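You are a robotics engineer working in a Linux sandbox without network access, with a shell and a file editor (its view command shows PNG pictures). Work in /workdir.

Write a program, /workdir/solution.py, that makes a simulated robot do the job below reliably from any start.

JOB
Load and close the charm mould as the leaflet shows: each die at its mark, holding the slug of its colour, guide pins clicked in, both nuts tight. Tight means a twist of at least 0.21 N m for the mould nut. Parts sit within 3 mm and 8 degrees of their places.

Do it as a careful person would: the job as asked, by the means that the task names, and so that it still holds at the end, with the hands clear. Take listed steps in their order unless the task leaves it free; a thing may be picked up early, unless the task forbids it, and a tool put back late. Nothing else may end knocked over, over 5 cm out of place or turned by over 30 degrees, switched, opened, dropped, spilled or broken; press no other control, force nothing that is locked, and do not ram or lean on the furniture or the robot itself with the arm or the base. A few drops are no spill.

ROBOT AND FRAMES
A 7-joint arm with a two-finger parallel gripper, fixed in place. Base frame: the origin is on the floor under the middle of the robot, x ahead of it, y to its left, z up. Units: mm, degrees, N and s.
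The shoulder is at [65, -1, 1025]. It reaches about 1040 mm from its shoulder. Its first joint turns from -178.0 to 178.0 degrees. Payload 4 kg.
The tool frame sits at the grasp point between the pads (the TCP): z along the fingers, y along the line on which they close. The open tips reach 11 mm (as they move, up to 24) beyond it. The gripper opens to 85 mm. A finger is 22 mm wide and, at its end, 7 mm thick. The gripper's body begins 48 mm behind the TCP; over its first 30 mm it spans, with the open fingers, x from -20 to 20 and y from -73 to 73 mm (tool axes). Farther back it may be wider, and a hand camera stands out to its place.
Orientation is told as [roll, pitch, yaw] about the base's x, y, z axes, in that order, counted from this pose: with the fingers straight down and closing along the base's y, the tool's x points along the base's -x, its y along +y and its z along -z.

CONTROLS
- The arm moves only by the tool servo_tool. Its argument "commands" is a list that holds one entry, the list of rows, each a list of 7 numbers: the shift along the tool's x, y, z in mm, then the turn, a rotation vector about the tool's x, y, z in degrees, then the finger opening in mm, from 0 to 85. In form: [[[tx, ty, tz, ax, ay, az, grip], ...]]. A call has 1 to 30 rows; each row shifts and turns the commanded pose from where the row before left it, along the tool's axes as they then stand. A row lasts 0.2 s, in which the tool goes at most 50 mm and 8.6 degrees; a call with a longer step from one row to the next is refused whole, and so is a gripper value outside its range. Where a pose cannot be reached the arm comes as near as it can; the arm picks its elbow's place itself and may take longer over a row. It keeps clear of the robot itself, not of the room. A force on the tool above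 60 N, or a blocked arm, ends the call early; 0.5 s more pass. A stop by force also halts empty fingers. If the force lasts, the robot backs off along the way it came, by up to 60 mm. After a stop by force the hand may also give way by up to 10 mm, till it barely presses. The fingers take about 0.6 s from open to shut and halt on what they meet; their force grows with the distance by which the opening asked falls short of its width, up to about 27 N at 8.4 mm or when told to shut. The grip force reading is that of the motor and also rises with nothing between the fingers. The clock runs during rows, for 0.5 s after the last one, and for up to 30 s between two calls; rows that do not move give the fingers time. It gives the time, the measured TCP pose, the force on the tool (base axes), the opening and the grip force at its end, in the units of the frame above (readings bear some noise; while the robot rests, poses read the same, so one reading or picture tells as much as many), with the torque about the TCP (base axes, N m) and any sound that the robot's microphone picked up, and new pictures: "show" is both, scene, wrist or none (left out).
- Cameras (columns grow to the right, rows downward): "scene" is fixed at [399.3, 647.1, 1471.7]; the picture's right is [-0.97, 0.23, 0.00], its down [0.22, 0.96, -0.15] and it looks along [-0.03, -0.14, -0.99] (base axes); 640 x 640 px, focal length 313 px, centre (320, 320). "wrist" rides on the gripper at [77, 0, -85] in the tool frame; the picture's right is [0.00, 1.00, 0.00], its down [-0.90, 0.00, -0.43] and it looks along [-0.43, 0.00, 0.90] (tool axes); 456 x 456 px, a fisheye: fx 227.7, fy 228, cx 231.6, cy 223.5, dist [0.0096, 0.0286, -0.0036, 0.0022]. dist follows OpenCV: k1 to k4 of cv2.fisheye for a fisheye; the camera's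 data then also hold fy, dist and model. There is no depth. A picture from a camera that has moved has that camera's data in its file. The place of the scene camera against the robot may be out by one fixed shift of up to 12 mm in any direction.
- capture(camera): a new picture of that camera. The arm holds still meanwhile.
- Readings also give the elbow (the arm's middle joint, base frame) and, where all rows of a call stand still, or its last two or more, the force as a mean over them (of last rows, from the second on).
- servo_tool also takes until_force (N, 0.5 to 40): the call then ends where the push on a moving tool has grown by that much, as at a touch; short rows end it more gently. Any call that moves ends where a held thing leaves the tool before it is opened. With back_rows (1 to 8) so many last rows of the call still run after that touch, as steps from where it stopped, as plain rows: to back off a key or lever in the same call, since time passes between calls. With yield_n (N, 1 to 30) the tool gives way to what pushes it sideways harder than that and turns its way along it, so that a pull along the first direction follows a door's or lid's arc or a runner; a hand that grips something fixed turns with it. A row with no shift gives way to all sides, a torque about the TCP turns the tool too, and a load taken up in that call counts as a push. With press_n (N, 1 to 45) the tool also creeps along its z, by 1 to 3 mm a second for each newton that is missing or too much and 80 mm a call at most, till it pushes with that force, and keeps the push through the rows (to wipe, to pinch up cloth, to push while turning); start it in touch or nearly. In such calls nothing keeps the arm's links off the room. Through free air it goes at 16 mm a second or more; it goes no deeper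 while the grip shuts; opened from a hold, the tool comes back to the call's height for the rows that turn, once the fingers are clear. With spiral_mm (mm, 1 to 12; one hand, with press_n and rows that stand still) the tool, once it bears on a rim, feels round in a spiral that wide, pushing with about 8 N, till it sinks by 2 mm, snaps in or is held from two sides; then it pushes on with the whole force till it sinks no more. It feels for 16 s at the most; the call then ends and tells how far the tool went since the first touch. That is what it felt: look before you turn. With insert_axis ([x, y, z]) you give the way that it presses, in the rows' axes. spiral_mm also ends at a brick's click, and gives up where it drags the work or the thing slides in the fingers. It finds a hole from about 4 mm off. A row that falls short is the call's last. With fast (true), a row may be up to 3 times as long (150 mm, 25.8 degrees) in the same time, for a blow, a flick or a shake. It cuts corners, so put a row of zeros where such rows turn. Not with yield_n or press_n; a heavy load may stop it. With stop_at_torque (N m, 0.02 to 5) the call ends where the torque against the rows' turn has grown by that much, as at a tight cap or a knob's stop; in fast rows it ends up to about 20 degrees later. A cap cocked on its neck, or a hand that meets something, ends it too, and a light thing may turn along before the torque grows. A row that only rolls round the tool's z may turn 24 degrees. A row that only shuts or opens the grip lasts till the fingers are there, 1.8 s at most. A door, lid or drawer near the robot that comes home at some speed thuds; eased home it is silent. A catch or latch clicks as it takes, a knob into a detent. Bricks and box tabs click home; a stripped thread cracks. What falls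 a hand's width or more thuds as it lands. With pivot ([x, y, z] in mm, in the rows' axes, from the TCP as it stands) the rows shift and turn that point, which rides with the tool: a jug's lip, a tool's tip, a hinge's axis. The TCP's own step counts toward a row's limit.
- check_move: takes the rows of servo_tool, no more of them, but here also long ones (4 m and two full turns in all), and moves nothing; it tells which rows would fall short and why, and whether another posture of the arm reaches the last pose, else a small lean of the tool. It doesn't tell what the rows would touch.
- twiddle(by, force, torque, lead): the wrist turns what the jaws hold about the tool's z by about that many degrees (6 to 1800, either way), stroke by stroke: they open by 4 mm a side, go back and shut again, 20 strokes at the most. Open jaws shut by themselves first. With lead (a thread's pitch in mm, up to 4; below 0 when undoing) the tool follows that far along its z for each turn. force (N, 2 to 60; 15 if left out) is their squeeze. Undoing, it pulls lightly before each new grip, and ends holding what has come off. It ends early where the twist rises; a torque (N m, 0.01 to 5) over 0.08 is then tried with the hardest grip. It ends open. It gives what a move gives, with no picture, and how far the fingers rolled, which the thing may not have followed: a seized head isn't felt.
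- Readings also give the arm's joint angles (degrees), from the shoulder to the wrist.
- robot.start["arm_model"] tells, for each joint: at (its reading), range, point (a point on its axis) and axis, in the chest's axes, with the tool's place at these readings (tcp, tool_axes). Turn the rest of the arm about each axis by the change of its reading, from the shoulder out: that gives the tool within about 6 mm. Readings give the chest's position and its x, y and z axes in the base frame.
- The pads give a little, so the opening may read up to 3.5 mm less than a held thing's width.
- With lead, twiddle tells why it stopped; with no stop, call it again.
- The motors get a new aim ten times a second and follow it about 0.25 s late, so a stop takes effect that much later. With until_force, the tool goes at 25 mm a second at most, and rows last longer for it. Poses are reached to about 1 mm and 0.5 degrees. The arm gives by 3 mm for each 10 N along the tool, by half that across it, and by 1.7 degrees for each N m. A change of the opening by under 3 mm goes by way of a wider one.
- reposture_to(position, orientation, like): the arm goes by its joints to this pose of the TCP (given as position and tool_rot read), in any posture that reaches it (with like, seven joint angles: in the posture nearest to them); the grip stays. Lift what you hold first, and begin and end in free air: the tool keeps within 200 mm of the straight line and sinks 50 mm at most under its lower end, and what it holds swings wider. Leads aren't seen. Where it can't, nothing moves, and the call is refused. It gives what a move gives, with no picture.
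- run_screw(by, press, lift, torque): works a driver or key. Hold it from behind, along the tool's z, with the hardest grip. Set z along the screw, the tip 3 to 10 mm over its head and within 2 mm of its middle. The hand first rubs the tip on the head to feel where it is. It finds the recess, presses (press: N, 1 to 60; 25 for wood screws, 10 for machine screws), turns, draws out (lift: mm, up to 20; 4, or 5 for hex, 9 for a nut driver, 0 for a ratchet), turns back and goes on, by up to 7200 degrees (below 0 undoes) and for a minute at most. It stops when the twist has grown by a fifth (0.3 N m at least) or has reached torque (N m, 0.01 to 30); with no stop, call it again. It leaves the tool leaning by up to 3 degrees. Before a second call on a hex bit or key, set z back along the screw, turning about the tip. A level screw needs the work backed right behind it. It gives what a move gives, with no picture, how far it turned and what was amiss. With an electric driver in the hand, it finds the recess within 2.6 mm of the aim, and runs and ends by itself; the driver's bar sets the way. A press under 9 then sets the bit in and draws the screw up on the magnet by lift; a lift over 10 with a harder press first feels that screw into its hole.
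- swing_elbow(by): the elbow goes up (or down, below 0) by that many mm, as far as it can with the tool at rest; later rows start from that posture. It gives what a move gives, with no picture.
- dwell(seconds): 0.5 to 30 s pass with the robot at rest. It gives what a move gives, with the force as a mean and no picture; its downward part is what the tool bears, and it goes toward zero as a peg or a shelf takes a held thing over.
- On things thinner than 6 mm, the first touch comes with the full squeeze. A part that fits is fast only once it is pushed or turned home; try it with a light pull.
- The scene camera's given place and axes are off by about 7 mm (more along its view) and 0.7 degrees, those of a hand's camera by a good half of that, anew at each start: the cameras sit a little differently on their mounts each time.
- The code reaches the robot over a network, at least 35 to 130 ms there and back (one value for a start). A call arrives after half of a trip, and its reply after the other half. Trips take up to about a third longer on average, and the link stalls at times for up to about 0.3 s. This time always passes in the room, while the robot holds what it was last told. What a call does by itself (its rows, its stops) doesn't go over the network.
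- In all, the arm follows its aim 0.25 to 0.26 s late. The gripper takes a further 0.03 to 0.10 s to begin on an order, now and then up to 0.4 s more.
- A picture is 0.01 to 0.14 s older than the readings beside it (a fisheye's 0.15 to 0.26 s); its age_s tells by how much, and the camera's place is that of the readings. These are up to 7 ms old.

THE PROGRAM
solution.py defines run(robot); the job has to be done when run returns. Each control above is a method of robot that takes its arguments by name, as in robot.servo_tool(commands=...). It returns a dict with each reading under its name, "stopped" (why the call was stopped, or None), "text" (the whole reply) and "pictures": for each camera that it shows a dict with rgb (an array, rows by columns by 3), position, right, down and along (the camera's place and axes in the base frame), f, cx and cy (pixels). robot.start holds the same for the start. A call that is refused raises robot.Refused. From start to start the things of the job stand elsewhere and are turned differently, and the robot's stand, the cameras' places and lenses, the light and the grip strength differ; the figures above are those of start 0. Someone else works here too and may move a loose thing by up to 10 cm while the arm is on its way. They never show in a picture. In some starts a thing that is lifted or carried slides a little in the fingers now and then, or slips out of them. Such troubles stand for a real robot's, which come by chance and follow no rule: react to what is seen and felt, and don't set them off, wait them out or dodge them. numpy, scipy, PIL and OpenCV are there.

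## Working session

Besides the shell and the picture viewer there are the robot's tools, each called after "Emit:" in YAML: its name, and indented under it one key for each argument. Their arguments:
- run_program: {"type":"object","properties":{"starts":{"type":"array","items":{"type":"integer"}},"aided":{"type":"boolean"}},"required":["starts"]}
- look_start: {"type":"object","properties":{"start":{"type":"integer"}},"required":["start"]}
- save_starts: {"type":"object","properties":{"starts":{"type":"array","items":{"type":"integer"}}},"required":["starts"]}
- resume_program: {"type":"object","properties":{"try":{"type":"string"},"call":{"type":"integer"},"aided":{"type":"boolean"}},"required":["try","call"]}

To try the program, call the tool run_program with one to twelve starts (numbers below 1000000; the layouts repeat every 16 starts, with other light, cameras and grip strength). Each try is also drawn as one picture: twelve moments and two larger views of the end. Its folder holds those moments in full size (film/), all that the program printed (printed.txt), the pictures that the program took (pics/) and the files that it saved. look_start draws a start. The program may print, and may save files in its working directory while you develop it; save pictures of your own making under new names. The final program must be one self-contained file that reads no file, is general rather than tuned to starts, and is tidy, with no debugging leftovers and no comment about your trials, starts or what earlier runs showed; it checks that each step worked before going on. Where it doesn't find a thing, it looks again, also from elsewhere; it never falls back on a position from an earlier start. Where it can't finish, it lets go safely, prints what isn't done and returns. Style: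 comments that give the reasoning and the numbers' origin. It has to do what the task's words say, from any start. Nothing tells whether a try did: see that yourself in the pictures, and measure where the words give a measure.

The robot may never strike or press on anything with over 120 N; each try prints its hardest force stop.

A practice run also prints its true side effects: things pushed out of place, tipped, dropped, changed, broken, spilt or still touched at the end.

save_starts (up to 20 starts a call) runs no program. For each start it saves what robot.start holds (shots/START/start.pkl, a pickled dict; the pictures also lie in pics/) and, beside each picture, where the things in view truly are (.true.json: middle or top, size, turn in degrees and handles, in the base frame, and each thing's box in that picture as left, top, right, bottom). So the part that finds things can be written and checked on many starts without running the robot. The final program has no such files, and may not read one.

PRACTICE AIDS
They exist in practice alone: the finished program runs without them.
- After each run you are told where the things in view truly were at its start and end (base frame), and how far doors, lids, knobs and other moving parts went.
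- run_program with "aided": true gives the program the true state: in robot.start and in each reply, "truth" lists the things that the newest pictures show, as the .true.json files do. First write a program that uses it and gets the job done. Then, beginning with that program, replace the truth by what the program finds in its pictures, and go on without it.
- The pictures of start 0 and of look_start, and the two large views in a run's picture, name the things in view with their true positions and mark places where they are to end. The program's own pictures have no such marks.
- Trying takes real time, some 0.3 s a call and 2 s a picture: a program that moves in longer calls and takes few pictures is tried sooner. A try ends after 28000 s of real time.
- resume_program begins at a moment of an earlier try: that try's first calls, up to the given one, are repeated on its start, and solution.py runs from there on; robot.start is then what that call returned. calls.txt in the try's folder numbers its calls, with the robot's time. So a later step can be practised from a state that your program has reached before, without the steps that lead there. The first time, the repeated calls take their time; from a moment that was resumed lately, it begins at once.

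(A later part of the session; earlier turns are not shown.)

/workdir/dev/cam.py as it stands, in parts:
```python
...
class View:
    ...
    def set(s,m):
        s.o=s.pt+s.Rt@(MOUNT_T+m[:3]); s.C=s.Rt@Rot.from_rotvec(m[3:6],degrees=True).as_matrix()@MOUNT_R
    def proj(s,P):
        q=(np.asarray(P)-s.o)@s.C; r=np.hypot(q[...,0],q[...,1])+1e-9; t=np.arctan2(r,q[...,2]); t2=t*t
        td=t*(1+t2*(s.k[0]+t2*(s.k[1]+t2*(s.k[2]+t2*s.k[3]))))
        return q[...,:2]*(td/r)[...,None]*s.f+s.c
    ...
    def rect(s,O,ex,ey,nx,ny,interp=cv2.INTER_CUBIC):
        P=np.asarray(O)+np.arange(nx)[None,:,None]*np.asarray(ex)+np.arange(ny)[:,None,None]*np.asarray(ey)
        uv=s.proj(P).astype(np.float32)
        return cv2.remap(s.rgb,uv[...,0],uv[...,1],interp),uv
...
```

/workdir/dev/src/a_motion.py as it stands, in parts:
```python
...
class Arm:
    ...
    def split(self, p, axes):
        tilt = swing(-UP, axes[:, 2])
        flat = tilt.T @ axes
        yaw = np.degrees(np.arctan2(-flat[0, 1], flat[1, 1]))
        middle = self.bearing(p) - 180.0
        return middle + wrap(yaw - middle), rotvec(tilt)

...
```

```bash
cd /workdir && cat dev/src/a_motion.py && cat dev/x7.py && cat dev/cam.py && cat dev/c2.py && cat dev/lm.py dev/mont.py
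```

```text
import itertools

import cv2
import numpy as np
from scipy import ndimage
from scipy.optimize import least_squares
from scipy.spatial.transform import Rotation

UP = np.array([0.0, 0.0, 1.0])
FINGERS_DOWN = np.diag([-1.0, 1.0, -1.0])


def turn(axis, degrees):
    return Rotation.from_rotvec(np.asarray(axis, float) * degrees, degrees=True).as_matrix()


def rotvec(matrix):
    return Rotation.from_matrix(matrix).as_rotvec(degrees=True)


def unit(v):
    return v / (np.linalg.norm(v, axis=-1, keepdims=True) + 1e-12)


def wrap(degrees):
    return (degrees + 180.0) % 360.0 - 180.0


def angle(a, b):
    return np.degrees(np.arccos(np.clip(unit(a) @ unit(b), -1.0, 1.0)))


def swing(a, b):
    """The smallest turn that takes direction a to direction b."""
    return turn(unit(np.cross(a, b)), angle(a, b))


def hand_axes(yaw, lean=0.0):
    """Fingers down, leaning about the closing line; a positive lean lifts the camera."""
    return turn(UP, yaw) @ turn([0, 1, 0], lean) @ FINGERS_DOWN


class Arm:
    def __init__(self, robot):
        self.robot = robot
        self.reply = robot.start
        self.opening = 85.0
        model = robot.start["arm_model"]
        joints = np.array(model["point"], float)
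        self.shoulder = np.array([*joints[0, :2], joints[1, 2]]) + robot.start["chest position"]
        self.upper = np.linalg.norm(joints[3] - joints[1])
        self.fore = np.linalg.norm(joints[5] - joints[3])
        self.hand = np.linalg.norm(np.array(model["tcp"]) - joints[5])
        self.sync()

    @property
    def position(self):
        return np.array(self.reply["position"], float)

    @property
    def axes(self):
        return Rotation.from_euler("xyz", self.reply["tool_rot"], degrees=True).as_matrix() @ FINGERS_DOWN

    def sync(self):
        self.aim, self.aim_axes = self.position, self.axes

    def bearing(self, p):
        return np.degrees(np.arctan2(p[1] - self.shoulder[1], p[0] - self.shoulder[0]))

    def split(self, p, axes):
        tilt = swing(-UP, axes[:, 2])
        flat = tilt.T @ axes
        yaw = np.degrees(np.arctan2(-flat[0, 1], flat[1, 1]))
        middle = self.bearing(p) - 180.0
        return middle + wrap(yaw - middle), rotvec(tilt)

    def send(self, rows, **options):
        rows = [[float(v) for v in row] for row in rows]
        self.reply = self.robot.servo_tool(commands=[rows], **options)
        for row in rows:
            self.aim = self.aim + self.aim_axes @ row[:3]
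            self.aim_axes = self.aim_axes @ turn(row[3:6], 1.0)
        if self.reply["stopped"] or np.linalg.norm(self.position - self.aim) > 2.5:
            self.sync()
        return self.reply

    def move(self, p, axes, step=48.0, still=0):
        p = np.asarray(p, float)
        (y0, t0), (y1, t1) = self.split(self.aim, self.aim_axes), self.split(p, axes)
        n = int(max(1, np.ceil(np.linalg.norm(p - self.aim) / step), np.ceil(np.hypot(y1 - y0, np.linalg.norm(t1 - t0)) / 8.0)))
        rows, at, R = [], self.aim, self.aim_axes
        for s in np.arange(1, n + 1) / n:
            q, Q = self.aim + s * (p - self.aim), turn(t0 + s * (t1 - t0), 1.0) @ hand_axes(y0 + s * (y1 - y0))
            rows.append([*(R.T @ (q - at)), *rotvec(R.T @ Q), self.opening])
            at, R = q, Q
        rows += [[0] * 6 + [self.opening]] * still
        for k in range(0, len(rows), 30):
            self.send(rows[k:k + 30])
import pickle,time
def run(robot):
    t0=time.time()
    a=Arm(robot); log=[dict(tag='start',pic=robot.start['pictures']['wrist'],read={k:v for k,v in robot.start.items() if k!='pictures'})]; things={}
    def note(T):
        for t in T:
            for k,o in things.items():
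                if o['name']==t['name'] and np.linalg.norm(np.array(o['centre'])-t['centre'])<15: things[k]=t; break
            else: things[len(things)]=t
    note(robot.start['truth'])
    def shot(tag,p,R):
        a.move(p,R); short=[k for k in a.reply if 'reach' in k]
        if short:
            print(tag,[v for k,v in a.reply.items() if 'reach' in k])
            if 'body' in a.reply['text']:
                try:
                    a.reply=robot.reposture_to(position=[float(v) for v in p],orientation=[float(v) for v in Rotation.from_matrix(R@FINGERS_DOWN).as_euler('xyz',degrees=True)]); a.sync(); print(a.reply['text'][:400])
                except robot.Refused as e: print('refused',e)
        r=robot.capture(camera='wrist'); note(r['truth'])
        log.append(dict(tag=tag,pic=r['pictures']['wrist'],read={k:v for k,v in a.reply.items() if k!='pictures'},truth=r['truth']))
        if short or a.reply['stopped']: print(tag,short,a.reply['stopped'],a.reply['joint angles'])
    def cam(tag,c,yaw,lean=0):
        R=hand_axes(yaw,lean); shot(tag,np.array(c,float)-R@[77,0,-85],R)
    def pol(b,r,z): return a.shoulder*[1,1,0]+[r*np.cos(np.radians(b)),r*np.sin(np.radians(b)),z]
    a.move([*a.position[:2],1080],a.axes)
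    for b,r,z,dy,lean in [(45,480,1150,-45,0),(62,560,1140,-110,0),(68,620,1130,-180,15),(45,620,1100,-180,0),(20,600,1100,-180,0),(25,520,1100,-260,0),(45,520,1110,-225,-15)]:
        cam('survey',pol(b,r,z),b+dy,lean)
    first=lambda n:[t for t in list(things.values()) if n in t['name']]
    def yawfor(c,y,step):
        m=a.bearing(c)-180; return m+((y-m+step/2)%step-step/2)
    b=first('base')[0]; c=np.array(b['centre']); Y=yawfor(c,b['yaw'],180)
    cam('base',[c[0],c[1],1060],Y,15)
    cam('base',[c[0],c[1],1010],Y,15)
    for t in first('die')+first('slug')+first('collar')+first('nut'):
        c=np.array(t['centre'],float); Y=yawfor(c,t['yaw'] if 'die' in t['name'] else a.bearing(c),90)
        if a.position[2]>930: a.move([c[0],c[1],930],hand_axes(Y))
        shot(t['name'],[c[0],c[1],885],hand_axes(Y))
        if 'die' in t['name']:
            cam(t['name']+' top',[c[0],c[1],c[2]+140],Y); a.move([*a.position[:2],885],a.axes)
    for t in first('pin'):
        c=np.array(t['centre'],float); a.move([*a.position[:2],905],a.axes); shot('pin',[c[0],c[1],905],hand_axes(a.bearing(c)-180))
    for t in first('plate'):
        c=np.array(t['centre'],float); shot('plate',[c[0],c[1],930],hand_axes(yawfor(c,t['yaw'],180)))
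    if abs(b['centre'][0]-327)<3 and abs(b['centre'][1]-625)<3:
        a.move([300,500,1050],hand_axes(-60)); a.move([100,620,1080],hand_axes(55,-30))
        for c in ([20,700,1030],[-20,735,1020],[60,700,1010]):
            cam('leaflet',c,62,-45)
    pickle.dump(log,open('log.pkl','wb'))
    print(int(t0%10000),int(time.time()%10000))
from xlib import *
from scipy.optimize import least_squares
np.set_printoptions(precision=2,suppress=True,linewidth=150)
MOUNT_T=np.array([76.7,0,-84.2]); MOUNT_R=Rot.from_rotvec([-20,-20,88.37],degrees=True).as_matrix()
class View:
    def __init__(s,pic,read,usepic=False):
        s.rgb=pic['rgb']; s.f=np.array([pic['f'],pic['fy']]); s.c=np.array([pic['cx'],pic['cy']]); s.k=np.array(pic['dist'])
        C=np.array([pic['right'],pic['down'],pic['along']]).T
        s.Rt=Rot.from_matrix(C@MOUNT_R.T).as_matrix(); s.pt=np.array(read['position'],float)
        if usepic==1: s.pt=np.array(pic['position'])-s.Rt@MOUNT_T
        if usepic==2: s.Rt=rot(read['tool_rot'])
        s.set(np.zeros(6))
    def set(s,m):
        s.o=s.pt+s.Rt@(MOUNT_T+m[:3]); s.C=s.Rt@Rot.from_rotvec(m[3:6],degrees=True).as_matrix()@MOUNT_R
    def proj(s,P):
        q=(np.asarray(P)-s.o)@s.C; r=np.hypot(q[...,0],q[...,1])+1e-9; t=np.arctan2(r,q[...,2]); t2=t*t
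        td=t*(1+t2*(s.k[0]+t2*(s.k[1]+t2*(s.k[2]+t2*s.k[3]))))
        return q[...,:2]*(td/r)[...,None]*s.f+s.c
    def ray(s,uv):
        d=(np.asarray(uv,float)-s.c)/s.f; td=np.hypot(d[...,0],d[...,1])+1e-9; t=td.copy()
        for _ in range(8):
            t2=t*t; t=td/(1+t2*(s.k[0]+t2*(s.k[1]+t2*(s.k[2]+t2*s.k[3]))))
        return np.concatenate([d*(np.sin(t)/td)[...,None],np.cos(t)[...,None]],-1)@s.C.T
    def hit(s,uv,z):
        d=s.ray(uv); return s.o+d*((z-s.o[2])/d[...,2])[...,None]
    def rect(s,O,ex,ey,nx,ny,interp=cv2.INTER_CUBIC):
        P=np.asarray(O)+np.arange(nx)[None,:,None]*np.asarray(ex)+np.arange(ny)[:,None,None]*np.asarray(ey)
        uv=s.proj(P).astype(np.float32)
        return cv2.remap(s.rgb,uv[...,0],uv[...,1],interp),uv
def free(uv):
    u,v=uv[...,0],uv[...,1]
    return (np.hypot(u-231,v-223)<245)&(u>3)&(u<452)&(v>3)&((v<235)|((v<335)&(abs(u-231)<55))|((v<270)&(abs(u-231)>130)))
from cam import *
import sys,time
log=pickle.load(open('../runs/004_start0/log.pkl','rb'))
def feats(v):
    im,uv=v.rect([0,1000,785],[1,0,0],[0,-1,0],1000,1000)
    m=free(uv)
    g=cv2.cvtColor(im,cv2.COLOR_RGB2GRAY)
    k,d=cv2.SIFT_create(contrastThreshold=0.02).detectAndCompute(g,m.astype(np.uint8))
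    xy=np.array([p.pt for p in k]); ang=np.array([p.angle for p in k])
    P=np.c_[xy[:,0],1000-xy[:,1],np.full(len(xy),785.)]
    return v.proj(P),xy,d,ang
idx=[0,1,2,3,4,5,6,7,8,9,10,11,17,18,19,20,21]
V=[View(log[i]['pic'],log[i]['read']) for i in idx]
F=[feats(v) for v in V]; print([len(f[0]) for f in F])
pairs=[]
for i in range(len(V)):
    for j in range(i):
        m=cv2.BFMatcher().knnMatch(F[i][2],F[j][2],k=2)
        m=[(a.queryIdx,a.trainIdx) for a,b in m if a.distance<0.75*b.distance and np.linalg.norm(F[i][1][a.queryIdx]-F[j][1][a.trainIdx])<25]
        if m:
            m=np.array(m); pairs.append((i,j,F[i][0][m[:,0]],F[j][0][m[:,1]]))
print(sum(len(p[2]) for p in pairs))
pickle.dump(pairs,open('pairs.pkl','wb'))
for mode in (0,1,2):
    V=[View(log[i]['pic'],log[i]['read'],mode) for i in idx]
    def res(m):
        for v in V: v.set(m)
        out=[]
        for i,j,a,b in pairs:
            da,db=V[i].ray(a),V[j].ray(b); t=V[j].o-V[i].o; t/=np.linalg.norm(t)
            na,nb=np.cross(t,da),np.cross(t,db)
            out.append(228*np.sum(na*db,1)/np.sqrt(np.sum(na**2,1)+np.sum(nb**2,1)))
        return np.concatenate(out)
    r=least_squares(res,np.zeros(6),loss='cauchy',f_scale=.4)
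    print(mode,r.x,np.median(abs(r.fun)),np.median(abs(res(np.zeros(6)))),np.sqrt(np.diag(np.linalg.inv(r.jac.T@r.jac)))*.4)
import sys,pickle,cv2,numpy as np
# lm.py log.pkl cols scale crop(x0,y0,x1,y1) idx...
log=pickle.load(open(sys.argv[1],'rb')); cols=int(sys.argv[2]); sc=float(sys.argv[3]); x0,y0,x1,y1=map(int,sys.argv[4].split(','))
ims=[]
for i in map(int,sys.argv[5:]):
    im=cv2.resize(np.ascontiguousarray(log[i]['pic']['rgb'][y0:y1,x0:x1,::-1]),None,fx=sc,fy=sc,interpolation=cv2.INTER_CUBIC)
    cv2.putText(im,str(i),(4,16),0,.55,(0,255,255),1); ims.append(im)
while len(ims)%cols: ims.append(np.zeros_like(ims[0]))
cv2.imwrite('/workdir/pics/a.png',np.vstack([np.hstack(ims[i:i+cols]) for i in range(0,len(ims),cols)]))
import sys,cv2,numpy as np
out=sys.argv[1]; cols=int(sys.argv[2]); sc=float(sys.argv[3]); fs=sys.argv[4:]
ims=[cv2.imread(f) for f in fs]
h,w=ims[0].shape[:2]; h=int(h*sc); w=int(w*sc)
ims=[cv2.resize(i,(w,h),interpolation=cv2.INTER_CUBIC if sc>1 else cv2.INTER_AREA) for i in ims]
for i,f in zip(ims,fs): cv2.putText(i,f.split('/')[-1][:-4],(4,14),0,.45,(0,255,255),1)
while len(ims)%cols: ims.append(np.zeros_like(ims[0]))
cv2.imwrite(out,np.vstack([np.hstack(ims[i:i+cols]) for i in range(0,len(ims),cols)]))
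```

```bash
cd /workdir && python3 -c "
import pickle
log=pickle.load(open('runs/010_start16/log.pkl','rb'))
for i,l in enumerate(log): print(i,l['tag'],l['read']['position'],l['read']['tool_rot'])
print(log[0]['read'].keys())
for t in log[5]['truth']: print(t)
" && python3 dev/lm.py runs/010_start16/log.pkl 2 1.6 0,0,456,400 31 32 33 0
```

```text
0 start [286.6, 359.3, 1051.0] [0.0, 0.0, 0.0]
1 survey [470.7, 340.9, 1067.1] [0.0, 0.0, 0.0]
2 survey [378.9, 435.9, 1054.2] [-0.2, -0.1, -48.1]
3 survey [271.7, 525.5, 1028.2] [0.0, 15.3, -112.1]
4 survey [440.4, 385.0, 1016.5] [-0.2, 0.3, -135.1]
5 survey [557.8, 179.3, 1014.6] [-0.3, -0.1, -159.8]
6 survey [483.5, 280.3, 1013.1] [-0.3, 0.5, 124.9]
7 survey [332.9, 366.6, 1049.9] [0.1, -15.3, -179.8]
8 base [288.9, 593.3, 957.7] [0.3, 15.0, -134.9]
9 base [289.9, 587.3, 907.8] [-0.3, 14.9, -135.2]
10 heart die [472.6, 312.3, 880.1] [-0.5, 0.2, -135.0]
11 heart die top [423.0, 264.2, 858.4] [0.3, -0.1, -135.1]
12 star die [288.1, 429.0, 885.4] [0.0, -0.1, -151.0]
13 star die top [217.7, 387.2, 846.2] [-0.2, 0.0, -150.9]
14 flower die [460.4, 247.9, 887.9] [0.0, 0.0, -157.3]
15 flower die top [393.2, 215.1, 847.0] [0.0, -0.1, -156.8]
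16 butterfly die [428.0, 363.3, 880.6] [0.1, 0.1, -135.0]
17 butterfly die top [376.6, 307.0, 856.2] [0.0, 0.1, -135.0]
18 plastic slug [456.3, 417.4, 886.1] [-0.2, -0.1, -133.7]
19 plastic slug [529.4, 346.5, 887.9] [-0.3, 0.1, -143.9]
20 plastic slug [424.1, 452.6, 885.4] [0.2, 0.0, -128.4]
21 plastic slug [488.6, 378.3, 880.8] [0.1, -0.1, -138.9]
22 steel collar [435.5, 299.4, 885.9] [-0.1, 0.0, -141.2]
23 steel collar [529.4, 186.8, 884.1] [-0.2, -0.3, -158.5]
24 mould nut [566.0, 231.3, 886.7] [0.2, 0.1, -155.3]
25 mould nut [609.9, 202.9, 888.0] [0.2, 0.0, -159.8]
26 pin [697.9, 302.3, 905.3] [0.3, 0.2, -154.9]
27 pin [656.8, 261.9, 906.2] [0.0, 0.3, -156.4]
28 plate [554.3, 425.8, 931.5] [-0.1, 0.0, 134.9]
29 leaflet [75.5, 803.2, 1027.4] [-0.1, -45.3, 62.3]
30 leaflet [32.3, 836.5, 1011.6] [-0.2, -44.9, 62.3]
31 leaflet [112.0, 798.6, 1004.6] [0.3, -45.0, 61.6]
dict_keys(['stopped', 'text', 'clock', 'position', 'tool_rot', 'contact_force', 'ft_torque', 'grip_width', 'finger_force', 'joint angles', 'elbow', 'chest position', 'chest axes', 'truth', 'arm_model'])
{'name': 'mould base', 'centre': [327.0, 625.0, 822.0], 'size': [260.0, 96.0, 84.0], 'yaw': -135.0, 'tilt': 0, 'foot_top_z': [780.0, 865.0]}
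{'name': 'heart die', 'centre': [475.0, 318.0, 800.0], 'size': [32.0, 32.0, 23.0], 'yaw': -45.0, 'tilt': 0, 'foot_top_z': [789.0, 812.0]}
{'name': 'plastic slug', 'centre': [457.0, 416.0, 796.0], 'size': [21.0, 20.0, 15.0], 'yaw': -45.0, 'tilt': 0, 'foot_top_z': [789.0, 804.0]}
{'name': 'star die', 'centre': [286.0, 426.0, 791.0], 'size': [32.0, 32.0, 23.0], 'yaw': 119.0, 'tilt': 0, 'foot_top_z': [780.0, 803.0]}
{'name': 'plastic slug', 'centre': [530.0, 342.0, 796.0], 'size': [21.0, 20.0, 15.0], 'yaw': -45.0, 'tilt': 0, 'foot_top_z': [789.0, 804.0]}
{'name': 'flower die', 'centre': [463.0, 250.0, 791.0], 'size': [32.0, 32.0, 23.0], 'yaw': -157.0, 'tilt': 0, 'foot_top_z': [780.0, 803.0]}
{'name': 'plastic slug', 'centre': [420.0, 453.0, 796.0], 'size': [21.0, 20.0, 15.0], 'yaw': -45.0, 'tilt': 0, 'foot_top_z': [789.0, 804.0]}
{'name': 'butterfly die', 'centre': [430.0, 363.0, 800.0], 'size': [32.0, 32.0, 23.0], 'yaw': -45.0, 'tilt': 0, 'foot_top_z': [789.0, 812.0]}
{'name': 'plastic slug', 'centre': [494.0, 379.0, 796.0], 'size': [21.0, 20.0, 15.0], 'yaw': -45.0, 'tilt': 0, 'foot_top_z': [789.0, 804.0]}
{'name': 'pressure plate', 'centre': [555.0, 428.0, 814.0], 'size': [256.0, 68.0, 30.0], 'yaw': -45.0, 'tilt': 0, 'foot_top_z': [799.0, 829.0]}
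{'name': 'steel collar', 'centre': [431.0, 300.0, 785.0], 'size': [20.0, 20.0, 10.0], 'yaw': 178.0, 'tilt': 0, 'foot_top_z': [780.0, 790.0]}
{'name': 'steel collar', 'centre': [527.0, 184.0, 785.0], 'size': [20.0, 20.0, 10.0], 'yaw': 125.0, 'tilt': 0, 'foot_top_z': [780.0, 790.0]}
{'name': 'guide pin', 'centre': [697.0, 301.0, 817.0], 'size': [10.0, 10.0, 56.0], 'yaw': -45.0, 'tilt': 0, 'foot_top_z': [789.0, 845.0]}
{'name': 'mould nut', 'centre': [567.0, 232.0, 794.0], 'size': [28.0, 28.0, 11.0], 'yaw': -45.0, 'tilt': 0, 'foot_top_z': [789.0, 800.0]}
{'name': 'guide pin', 'centre': [658.0, 262.0, 817.0], 'size': [10.0, 10.0, 56.0], 'yaw': -45.0, 'tilt': 0, 'foot_top_z': [789.0, 845.0]}
{'name': 'mould nut', 'centre': [614.0, 202.0, 794.0], 'size': [28.0, 28.0, 11.0], 'yaw': -104.0, 'tilt': 0, 'foot_top_z': [789.0, 800.0]}Traceback (most recent call last):
  File "/workdir/dev/lm.py", line 6, in <module>
    im=cv2.resize(np.ascontiguousarray(log[i]['pic']['rgb'][y0:y1,x0:x1,::-1]),None,fx=sc,fy=sc,interpolation=cv2.INTER_CUBIC)
                                       ~~~^^^
IndexError: list index out of range
```

View /workdir/pics/a.png

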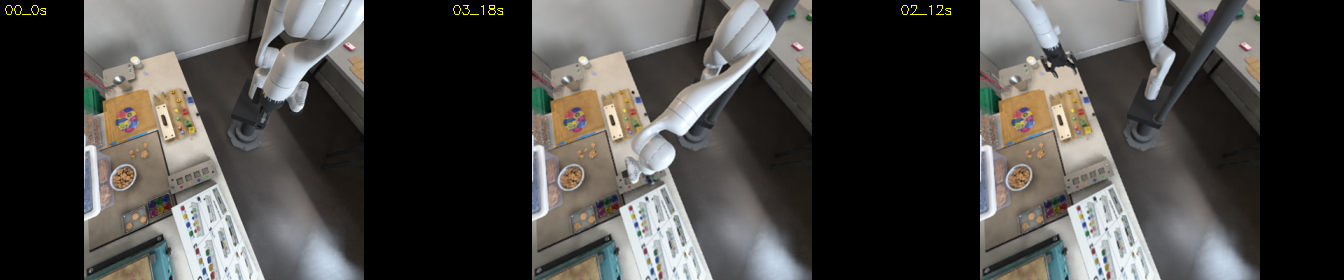

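```bash
cd /workdir && python3 dev/lm.py runs/010_start16/log.pkl 2 1.7 0,0,456,400 29 30 31 9
```

```text
(no output)
```

View /workdir/pics/a.png

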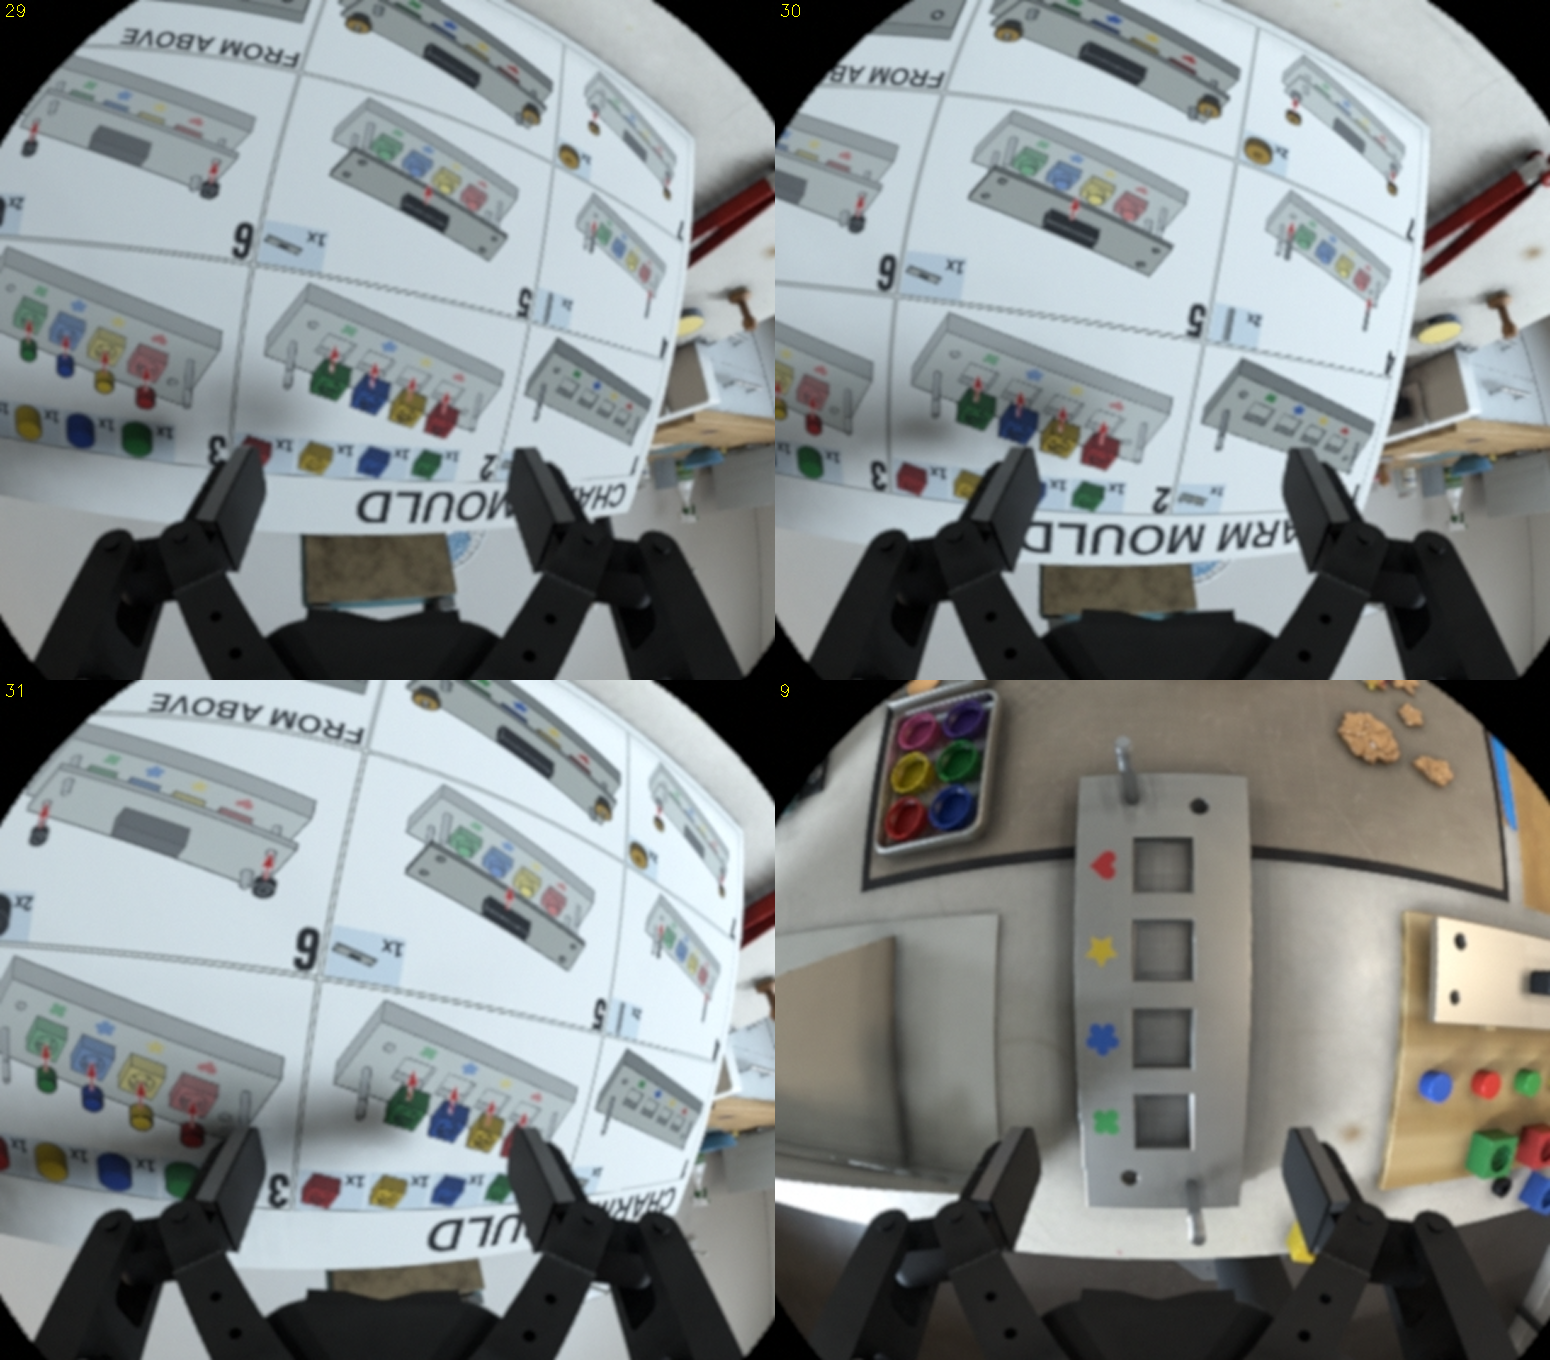

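```bash
cd /workdir/dev && cat > d1.py <<'EOF'
from cam import *
import glob,sys
rows=[]
for f in sorted(glob.glob('../runs/009_start*/log.pkl')+glob.glob('../runs/010_start*/log.pkl'),key=lambda s:int(s.split('start')[1][:2])):
    log=pickle.load(open(f,'rb')); row=[]
    for l in log:
        if l['tag'].endswith('die top'):
            v=View(l['pic'],l['read']); ts=[t for t in l['truth'] if t['name']==l['tag'][:-4]]
            if not ts: row.append(np.zeros((176,176,3),np.uint8)); continue
            t=ts[0]; a=np.radians(t['yaw']); ex=np.array([np.cos(a),np.sin(a),0])/3.5; ey=np.array([np.sin(a),-np.cos(a),0])/3.5
            c=np.array(t['centre'])+[0,0,7]
            im,_=v.rect(c-88*ex-88*ey,ex,ey,176,176)
            g=im.astype(float); m=g[60:116,60:116].max(); im=np.clip(g/m*255,0,255).astype(np.uint8)
            row.append(im[...,::-1])
    rows.append(np.hstack(row))
cv2.imwrite('../pics/a.png',np.hstack([np.vstack(rows[:8]),np.vstack(rows[8:])]))
EOF
python3 d1.py
```

```text
(no output)
```

View /workdir/pics/a.png

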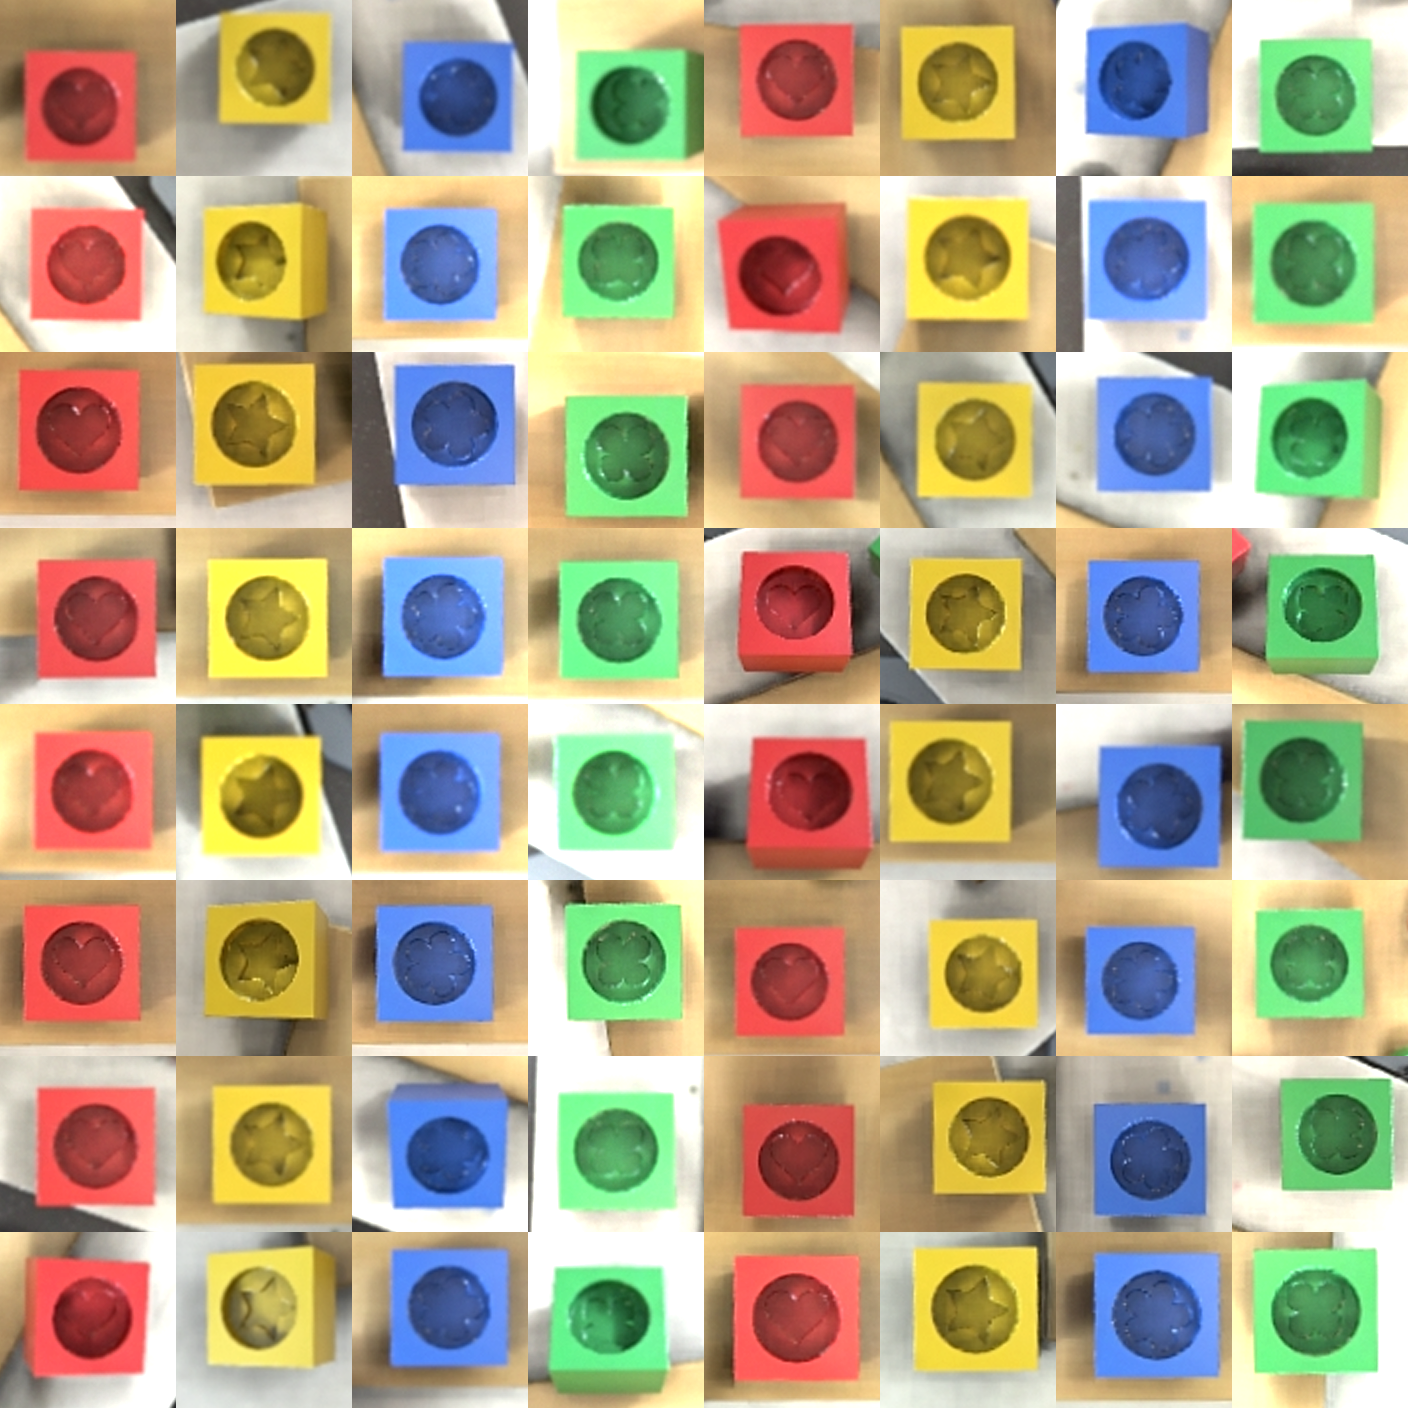

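```bash
cd /workdir/dev && cat > d2.py <<'EOF'
from cam import *
import glob,json
for s in range(16):
    st=pickle.load(open(f'../shots/{s}/start.pkl','rb'))
    T=[]
    for f in glob.glob(f'../shots/{s}/pics/*.true.json'):
        d=json.load(open(f)); T+=d if isinstance(d,list) else d.get('things',[])
    f=glob.glob(f'../runs/0*_start{s+16}/log.pkl')[0]; log=pickle.load(open(f,'rb'))
    for l in log: T+=l.get('truth',[])
    lf=[t for t in T if 'leaf' in t['name']]; b=[t for t in T if 'base' in t['name']][0]
    print(s,'cam',np.round(st['pictures']['scene']['position']),'tcp',st['position'],'sh',st['chest position'][2],'base',b['centre'][:2],b['yaw'],[ (l['centre'],l['size'],l['yaw']) for l in lf[:1]])
print(sorted(set(t['name'] for t in T)))
for s,idx in ((18,range(0,5)),(20,range(8,20))):
    log=pickle.load(open(glob.glob(f'../runs/0*_start{s}/log.pkl')[0],'rb'))
    for i in idx:
        r=log[i]['read']; print(s,i,log[i]['tag'],r['position'],r['joint angles'],r['elbow'],r['stopped'],[v for k,v in r.items() if 'reach' in k])
print(st['arm_model'])
EOF
python3 d2.py; ls ../runs/009_start18 ../runs/009_start18/film
```

```text
0 cam [ 399.  647. 1472.] tcp [143.0, 442.2, 1039.7] sh 1024.8 base [327.0, 625.0] -135.0 [([80.0, 830.0, 913.0], [420.0, 193.0, 265.0], -49.0)]
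1 cam [  59.  494. 1474.] tcp [-13.6, 375.9, 1119.5] sh 1024.7 base [285.0, 592.0] 39.0 []
2 cam [ 404. -631. 1487.] tcp [251.5, 391.8, 1051.7] sh 1024.8 base [205.0, 693.0] -136.0 []
3 cam [ 222. -481. 1324.] tcp [455.9, 58.9, 1068.5] sh 1024.8 base [246.0, 616.0] -16.0 []
4 cam [ 396.  641. 1474.] tcp [141.4, 348.6, 1123.1] sh 1024.7 base [143.0, 578.0] -62.0 []
5 cam [ 392.  645. 1474.] tcp [56.4, 371.6, 1079.1] sh 1024.9 base [127.0, 692.0] -141.0 []
6 cam [ 400. -485. 1477.] tcp [82.5, 367.0, 1080.6] sh 1024.9 base [286.0, 619.0] 11.0 []
7 cam [ 401.  501. 1472.] tcp [300.2, 348.3, 1058.5] sh 1024.7 base [224.0, 672.0] -131.0 []
8 cam [ 402. -485. 1478.] tcp [76.7, 368.1, 1135.1] sh 1024.8 base [237.0, 516.0] 44.0 []
9 cam [  60.  500. 1474.] tcp [483.6, 247.7, 1078.3] sh 1024.7 base [284.0, 680.0] -157.0 []
10 cam [ 397. -633. 1481.] tcp [268.4, 384.7, 1078.9] sh 1024.7 base [169.0, 569.0] 29.0 []
11 cam [ 394.  639. 1316.] tcp [86.7, 436.4, 1103.5] sh 1024.8 base [162.0, 503.0] -157.0 []
12 cam [ 222.  640. 1473.] tcp [117.4, 357.4, 1111.2] sh 1024.7 base [320.0, 569.0] 30.0 []
13 cam [ 402. -633. 1321.] tcp [91.1, 418.3, 1077.2] sh 1024.8 base [268.0, 649.0] -134.0 []
14 cam [ 396. -633. 1322.] tcp [229.2, 398.6, 1033.4] sh 1024.8 base [236.0, 504.0] -100.0 []
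15 cam [ 395. -631. 1487.] tcp [214.0, 309.1, 1127.0] sh 1024.8 base [243.0, 579.0] -131.0 []
['butterfly die', 'flower die', 'guide pin', 'heart die', 'mould base', 'mould nut', 'plastic slug', 'pressure plate', 'star die', 'steel collar']
18 0 start [-4.2, 376.3, 1068.6] [97.0, 10.1, -3.0, 91.1, 0.5, 78.7, 80.0] [53.1, 72.7, 1437.0] None []
18 1 survey [-4.0, 376.2, 1071.1] [96.9, 10.0, -3.1, 90.8, 0.5, 79.1, 80.0] [57.2, 72.1, 1439.2] None ["row 1 (row 1: the arm would meet the robot's body; short by 45.0 mm and 0.0 degrees)"]
18 2 survey [-4.0, 376.2, 1071.0] [96.9, 10.0, -3.1, 90.8, 0.5, 79.1, 80.0] [57.2, 72.1, 1439.2] None ["row 1 (row 1: the arm would meet the robot's body; short by 48.0 mm and 6.0 degrees)"]
18 3 survey [270.2, 523.3, 1023.9] [81.6, 26.0, 21.4, 80.2, -11.9, 60.9, 8.8] [93.3, 183.5, 1404.7] None []
18 4 survey [447.1, 385.8, 1016.5] [59.8, 35.5, 29.4, 65.4, -16.8, 83.1, 12.4] [189.2, 207.8, 1365.7] None []
20 8 base [167.7, 531.2, 958.6] [84.6, 28.8, 19.2, 88.3, -25.0, 56.7, 61.9] [85.9, 199.9, 1393.1] None []
20 9 base [167.9, 531.7, 907.9] [83.0, 32.2, 16.6, 92.5, -27.1, 49.2, 65.0] [92.6, 226.9, 1381.9] None []
20 10 heart die [297.8, 283.8, 884.6] [83.0, 24.7, 44.4, 115.9, -23.0, 48.1, 19.5] [90.7, 178.2, 1411.0] None []
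20 11 heart die top [242.9, 228.4, 855.1] [87.0, 19.9, 45.3, 131.6, -24.1, 36.2, 21.3] [74.3, 148.8, 1420.0] None []
20 12 star die [242.7, 228.1, 885.3] [91.2, 15.3, 48.8, 129.0, -17.2, 41.9, 14.5] [65.4, 116.4, 1429.4] stopped in row 2: the arm was blocked (arm near the robot's body); the commanded pose is now the measured one []
20 13 star die top [188.1, 269.6, 845.5] [83.9, 19.4, 23.9, 130.4, -13.7, 32.7, 66.5] [77.8, 142.6, 1419.3] None []
20 14 flower die [344.5, 238.0, 884.5] [68.1, 23.7, 37.8, 115.2, -19.4, 47.6, 25.8] [132.4, 158.5, 1408.4] None []
20 15 flower die top [290.1, 184.0, 856.0] [69.4, 18.9, 38.7, 130.9, -20.3, 35.8, 29.7] [119.4, 129.8, 1421.1] None []
20 16 butterfly die [210.6, 295.2, 884.6] [88.0, 18.2, 31.5, 121.8, -13.4, 43.7, 25.2] [70.8, 132.9, 1422.0] None []
20 17 butterfly die top [187.2, 221.9, 846.3] [83.8, 15.4, 29.1, 137.7, -15.3, 29.9, 30.8] [77.1, 111.1, 1427.9] None []
20 18 plastic slug [279.0, 380.7, 885.9] [81.9, 30.3, 31.9, 102.3, -19.2, 53.2, 18.3] [97.2, 214.2, 1386.7] None []
20 19 plastic slug [352.5, 307.5, 885.9] [70.6, 28.9, 34.9, 105.6, -20.8, 51.8, 20.3] [136.2, 192.6, 1390.7] None []
{'at': [62.68, 4.28, -0.66, 87.15, 0.05, 88.56, 116.65], 'range': [[-175.0, 175.0], [-126.0, 126.0], [-175.0, 175.0], [2.0, 145.0], [-175.0, 175.0], [-117.0, 117.0], [-175.0, 175.0]], 'point': [[60.0, 0.0, -128.4], [64.8, -2.5, 0.0], [77.6, 8.6, 209.8], [79.2, 25.4, 419.6], [166.9, 214.5, 414.4], [214.3, 309.2, 411.8], [214.1, 309.3, 244.3]], 'axis': [[0.0, 0.0, 1.0], [-0.8885, 0.4589, 0.0], [-0.0343, -0.0663, -0.9972], [-0.8937, 0.4486, 0.0009], [-0.4485, -0.8935, 0.025], [-0.8937, 0.4486, 0.0], [0.0, -0.0001, 1.0]], 'slides': [False, False, False, False, False, False, False], 'tcp': [214.1, 309.3, 102.3], 'tool_axes': [[-1.0, 0.0001, 0.0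], [0.0001, 1.0, 0.0001], [0.0, 0.0001, -1.0]]}
../runs/009_start18:
calls.txt
film
film.png
log.pkl
pics
printed.txt
solution.py

../runs/009_start18/film:
00_0s.png
01_6s.png
02_12s.png
03_18s.png
04_23s.png
05_29s.png
06_29s.png
07_34s.png
08_40s.png
09_46s.png
10_51s.png
11_55s.png
```

```bash
cd /workdir && for s in 18 20; do d=$(ls -d runs/0*_start$s); ls $d/pics | head -3; python3 -c "
import json,glob
f=sorted(glob.glob('$d/pics/*scene*.json')); print(f[:1], open(f[0]).read()[:300] if f else '')"; done; python3 dev/mont.py pics/a.png 3 0.8 runs/009_start18/film/0[0-2]*.png runs/010_start20/film/0[4-6]*.png
```

```text
000_scene.json
000_scene.png
000_wrist.json
['runs/009_start18/pics/000_scene.json'] {"position": [52.3, 644.2, 1472.5], "right": [-0.9256, -0.3786, 0.0], "down": [-0.3598, 0.8795, -0.3114], "along": [0.1179, -0.2883, -0.9503], "f": 270.5, "cx": 320.0, "cy": 320.0, "age_s": 0.041}
000_scene.json
000_scene.png
000_wrist.json
['runs/010_start20/pics/000_scene.json'] {"position": [400.8, -484.8, 1478.5], "right": [0.9985, -0.0547, 0.0], "down": [-0.0358, -0.6538, -0.7559], "along": [0.0414, 0.7547, -0.6547], "f": 297.1, "cx": 320.0, "cy": 320.0, "age_s": 0.045}
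```

View /workdir/pics/a.png

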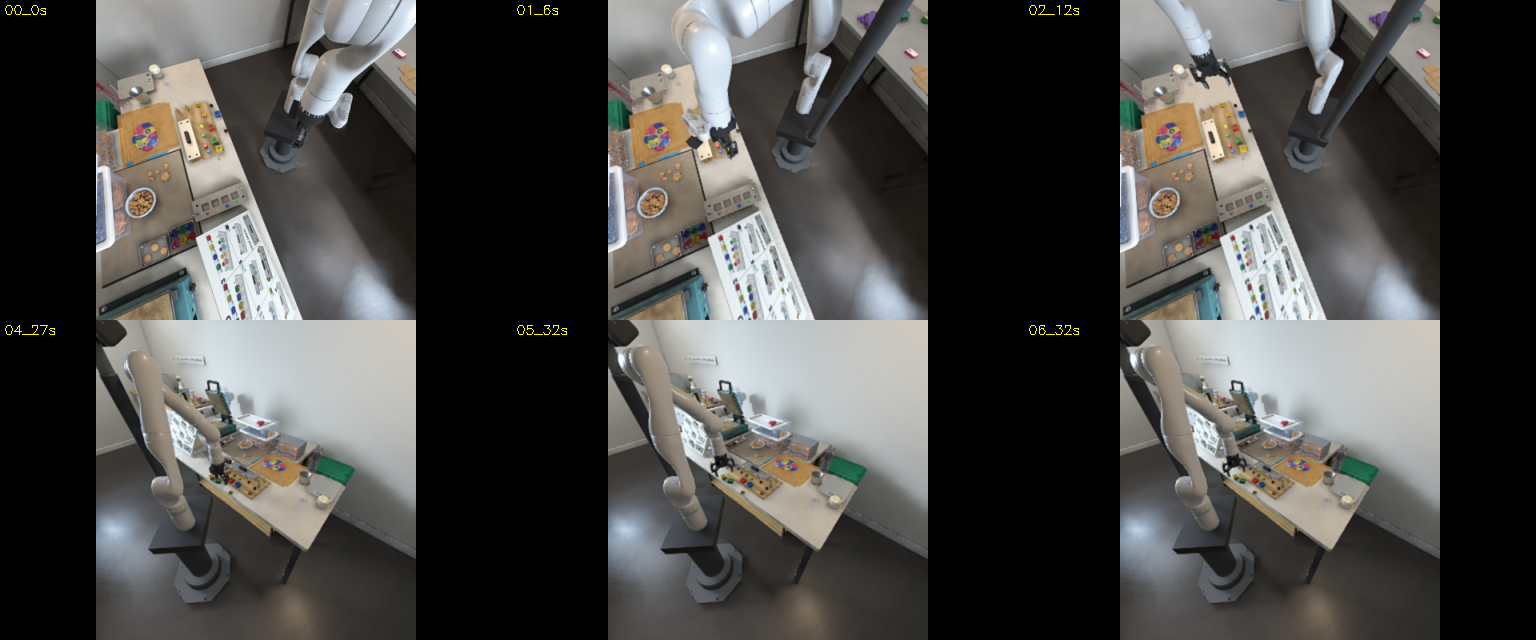

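```bash
cd /workdir/dev && cat > d3.py <<'EOF'
from cam import *
import glob,sys
def logs():
    return sorted(glob.glob('../runs/009_start*/log.pkl')+glob.glob('../runs/010_start*/log.pkl'),key=lambda s:int(s.split('start')[1][:2]))
rows=[]
for f in logs():
    log=pickle.load(open(f,'rb')); row=[]
    for name in ('mould nut','steel collar','pin'):
        ls=[l for l in log if l['tag']==name][:2]
        for l in ls:
            v=View(l['pic'],l['read']); ts=[t for t in l['truth'] if name in t['name']]
            t=min(ts,key=lambda t:np.linalg.norm(np.array(t['centre'][:2])-l['read']['position'][:2]))
            for ll,sz in ((l,40),(log[4],24)):
                uv=View(ll['pic'],ll['read']).proj(np.array(t['centre'],float))
                im=cv2.getRectSubPix(ll['pic']['rgb'],(2*sz,2*sz),tuple(map(float,uv)))
                row.append(cv2.resize(im[...,::-1],(120,120),interpolation=cv2.INTER_CUBIC))
        row+=[np.zeros((120,120,3),np.uint8)]*(2*(2-len(ls)))
    rows.append(np.hstack(row))
cv2.imwrite('../pics/a.png',np.vstack(rows[:12]))
EOF
python3 d3.py
```

```text
(no output)
```

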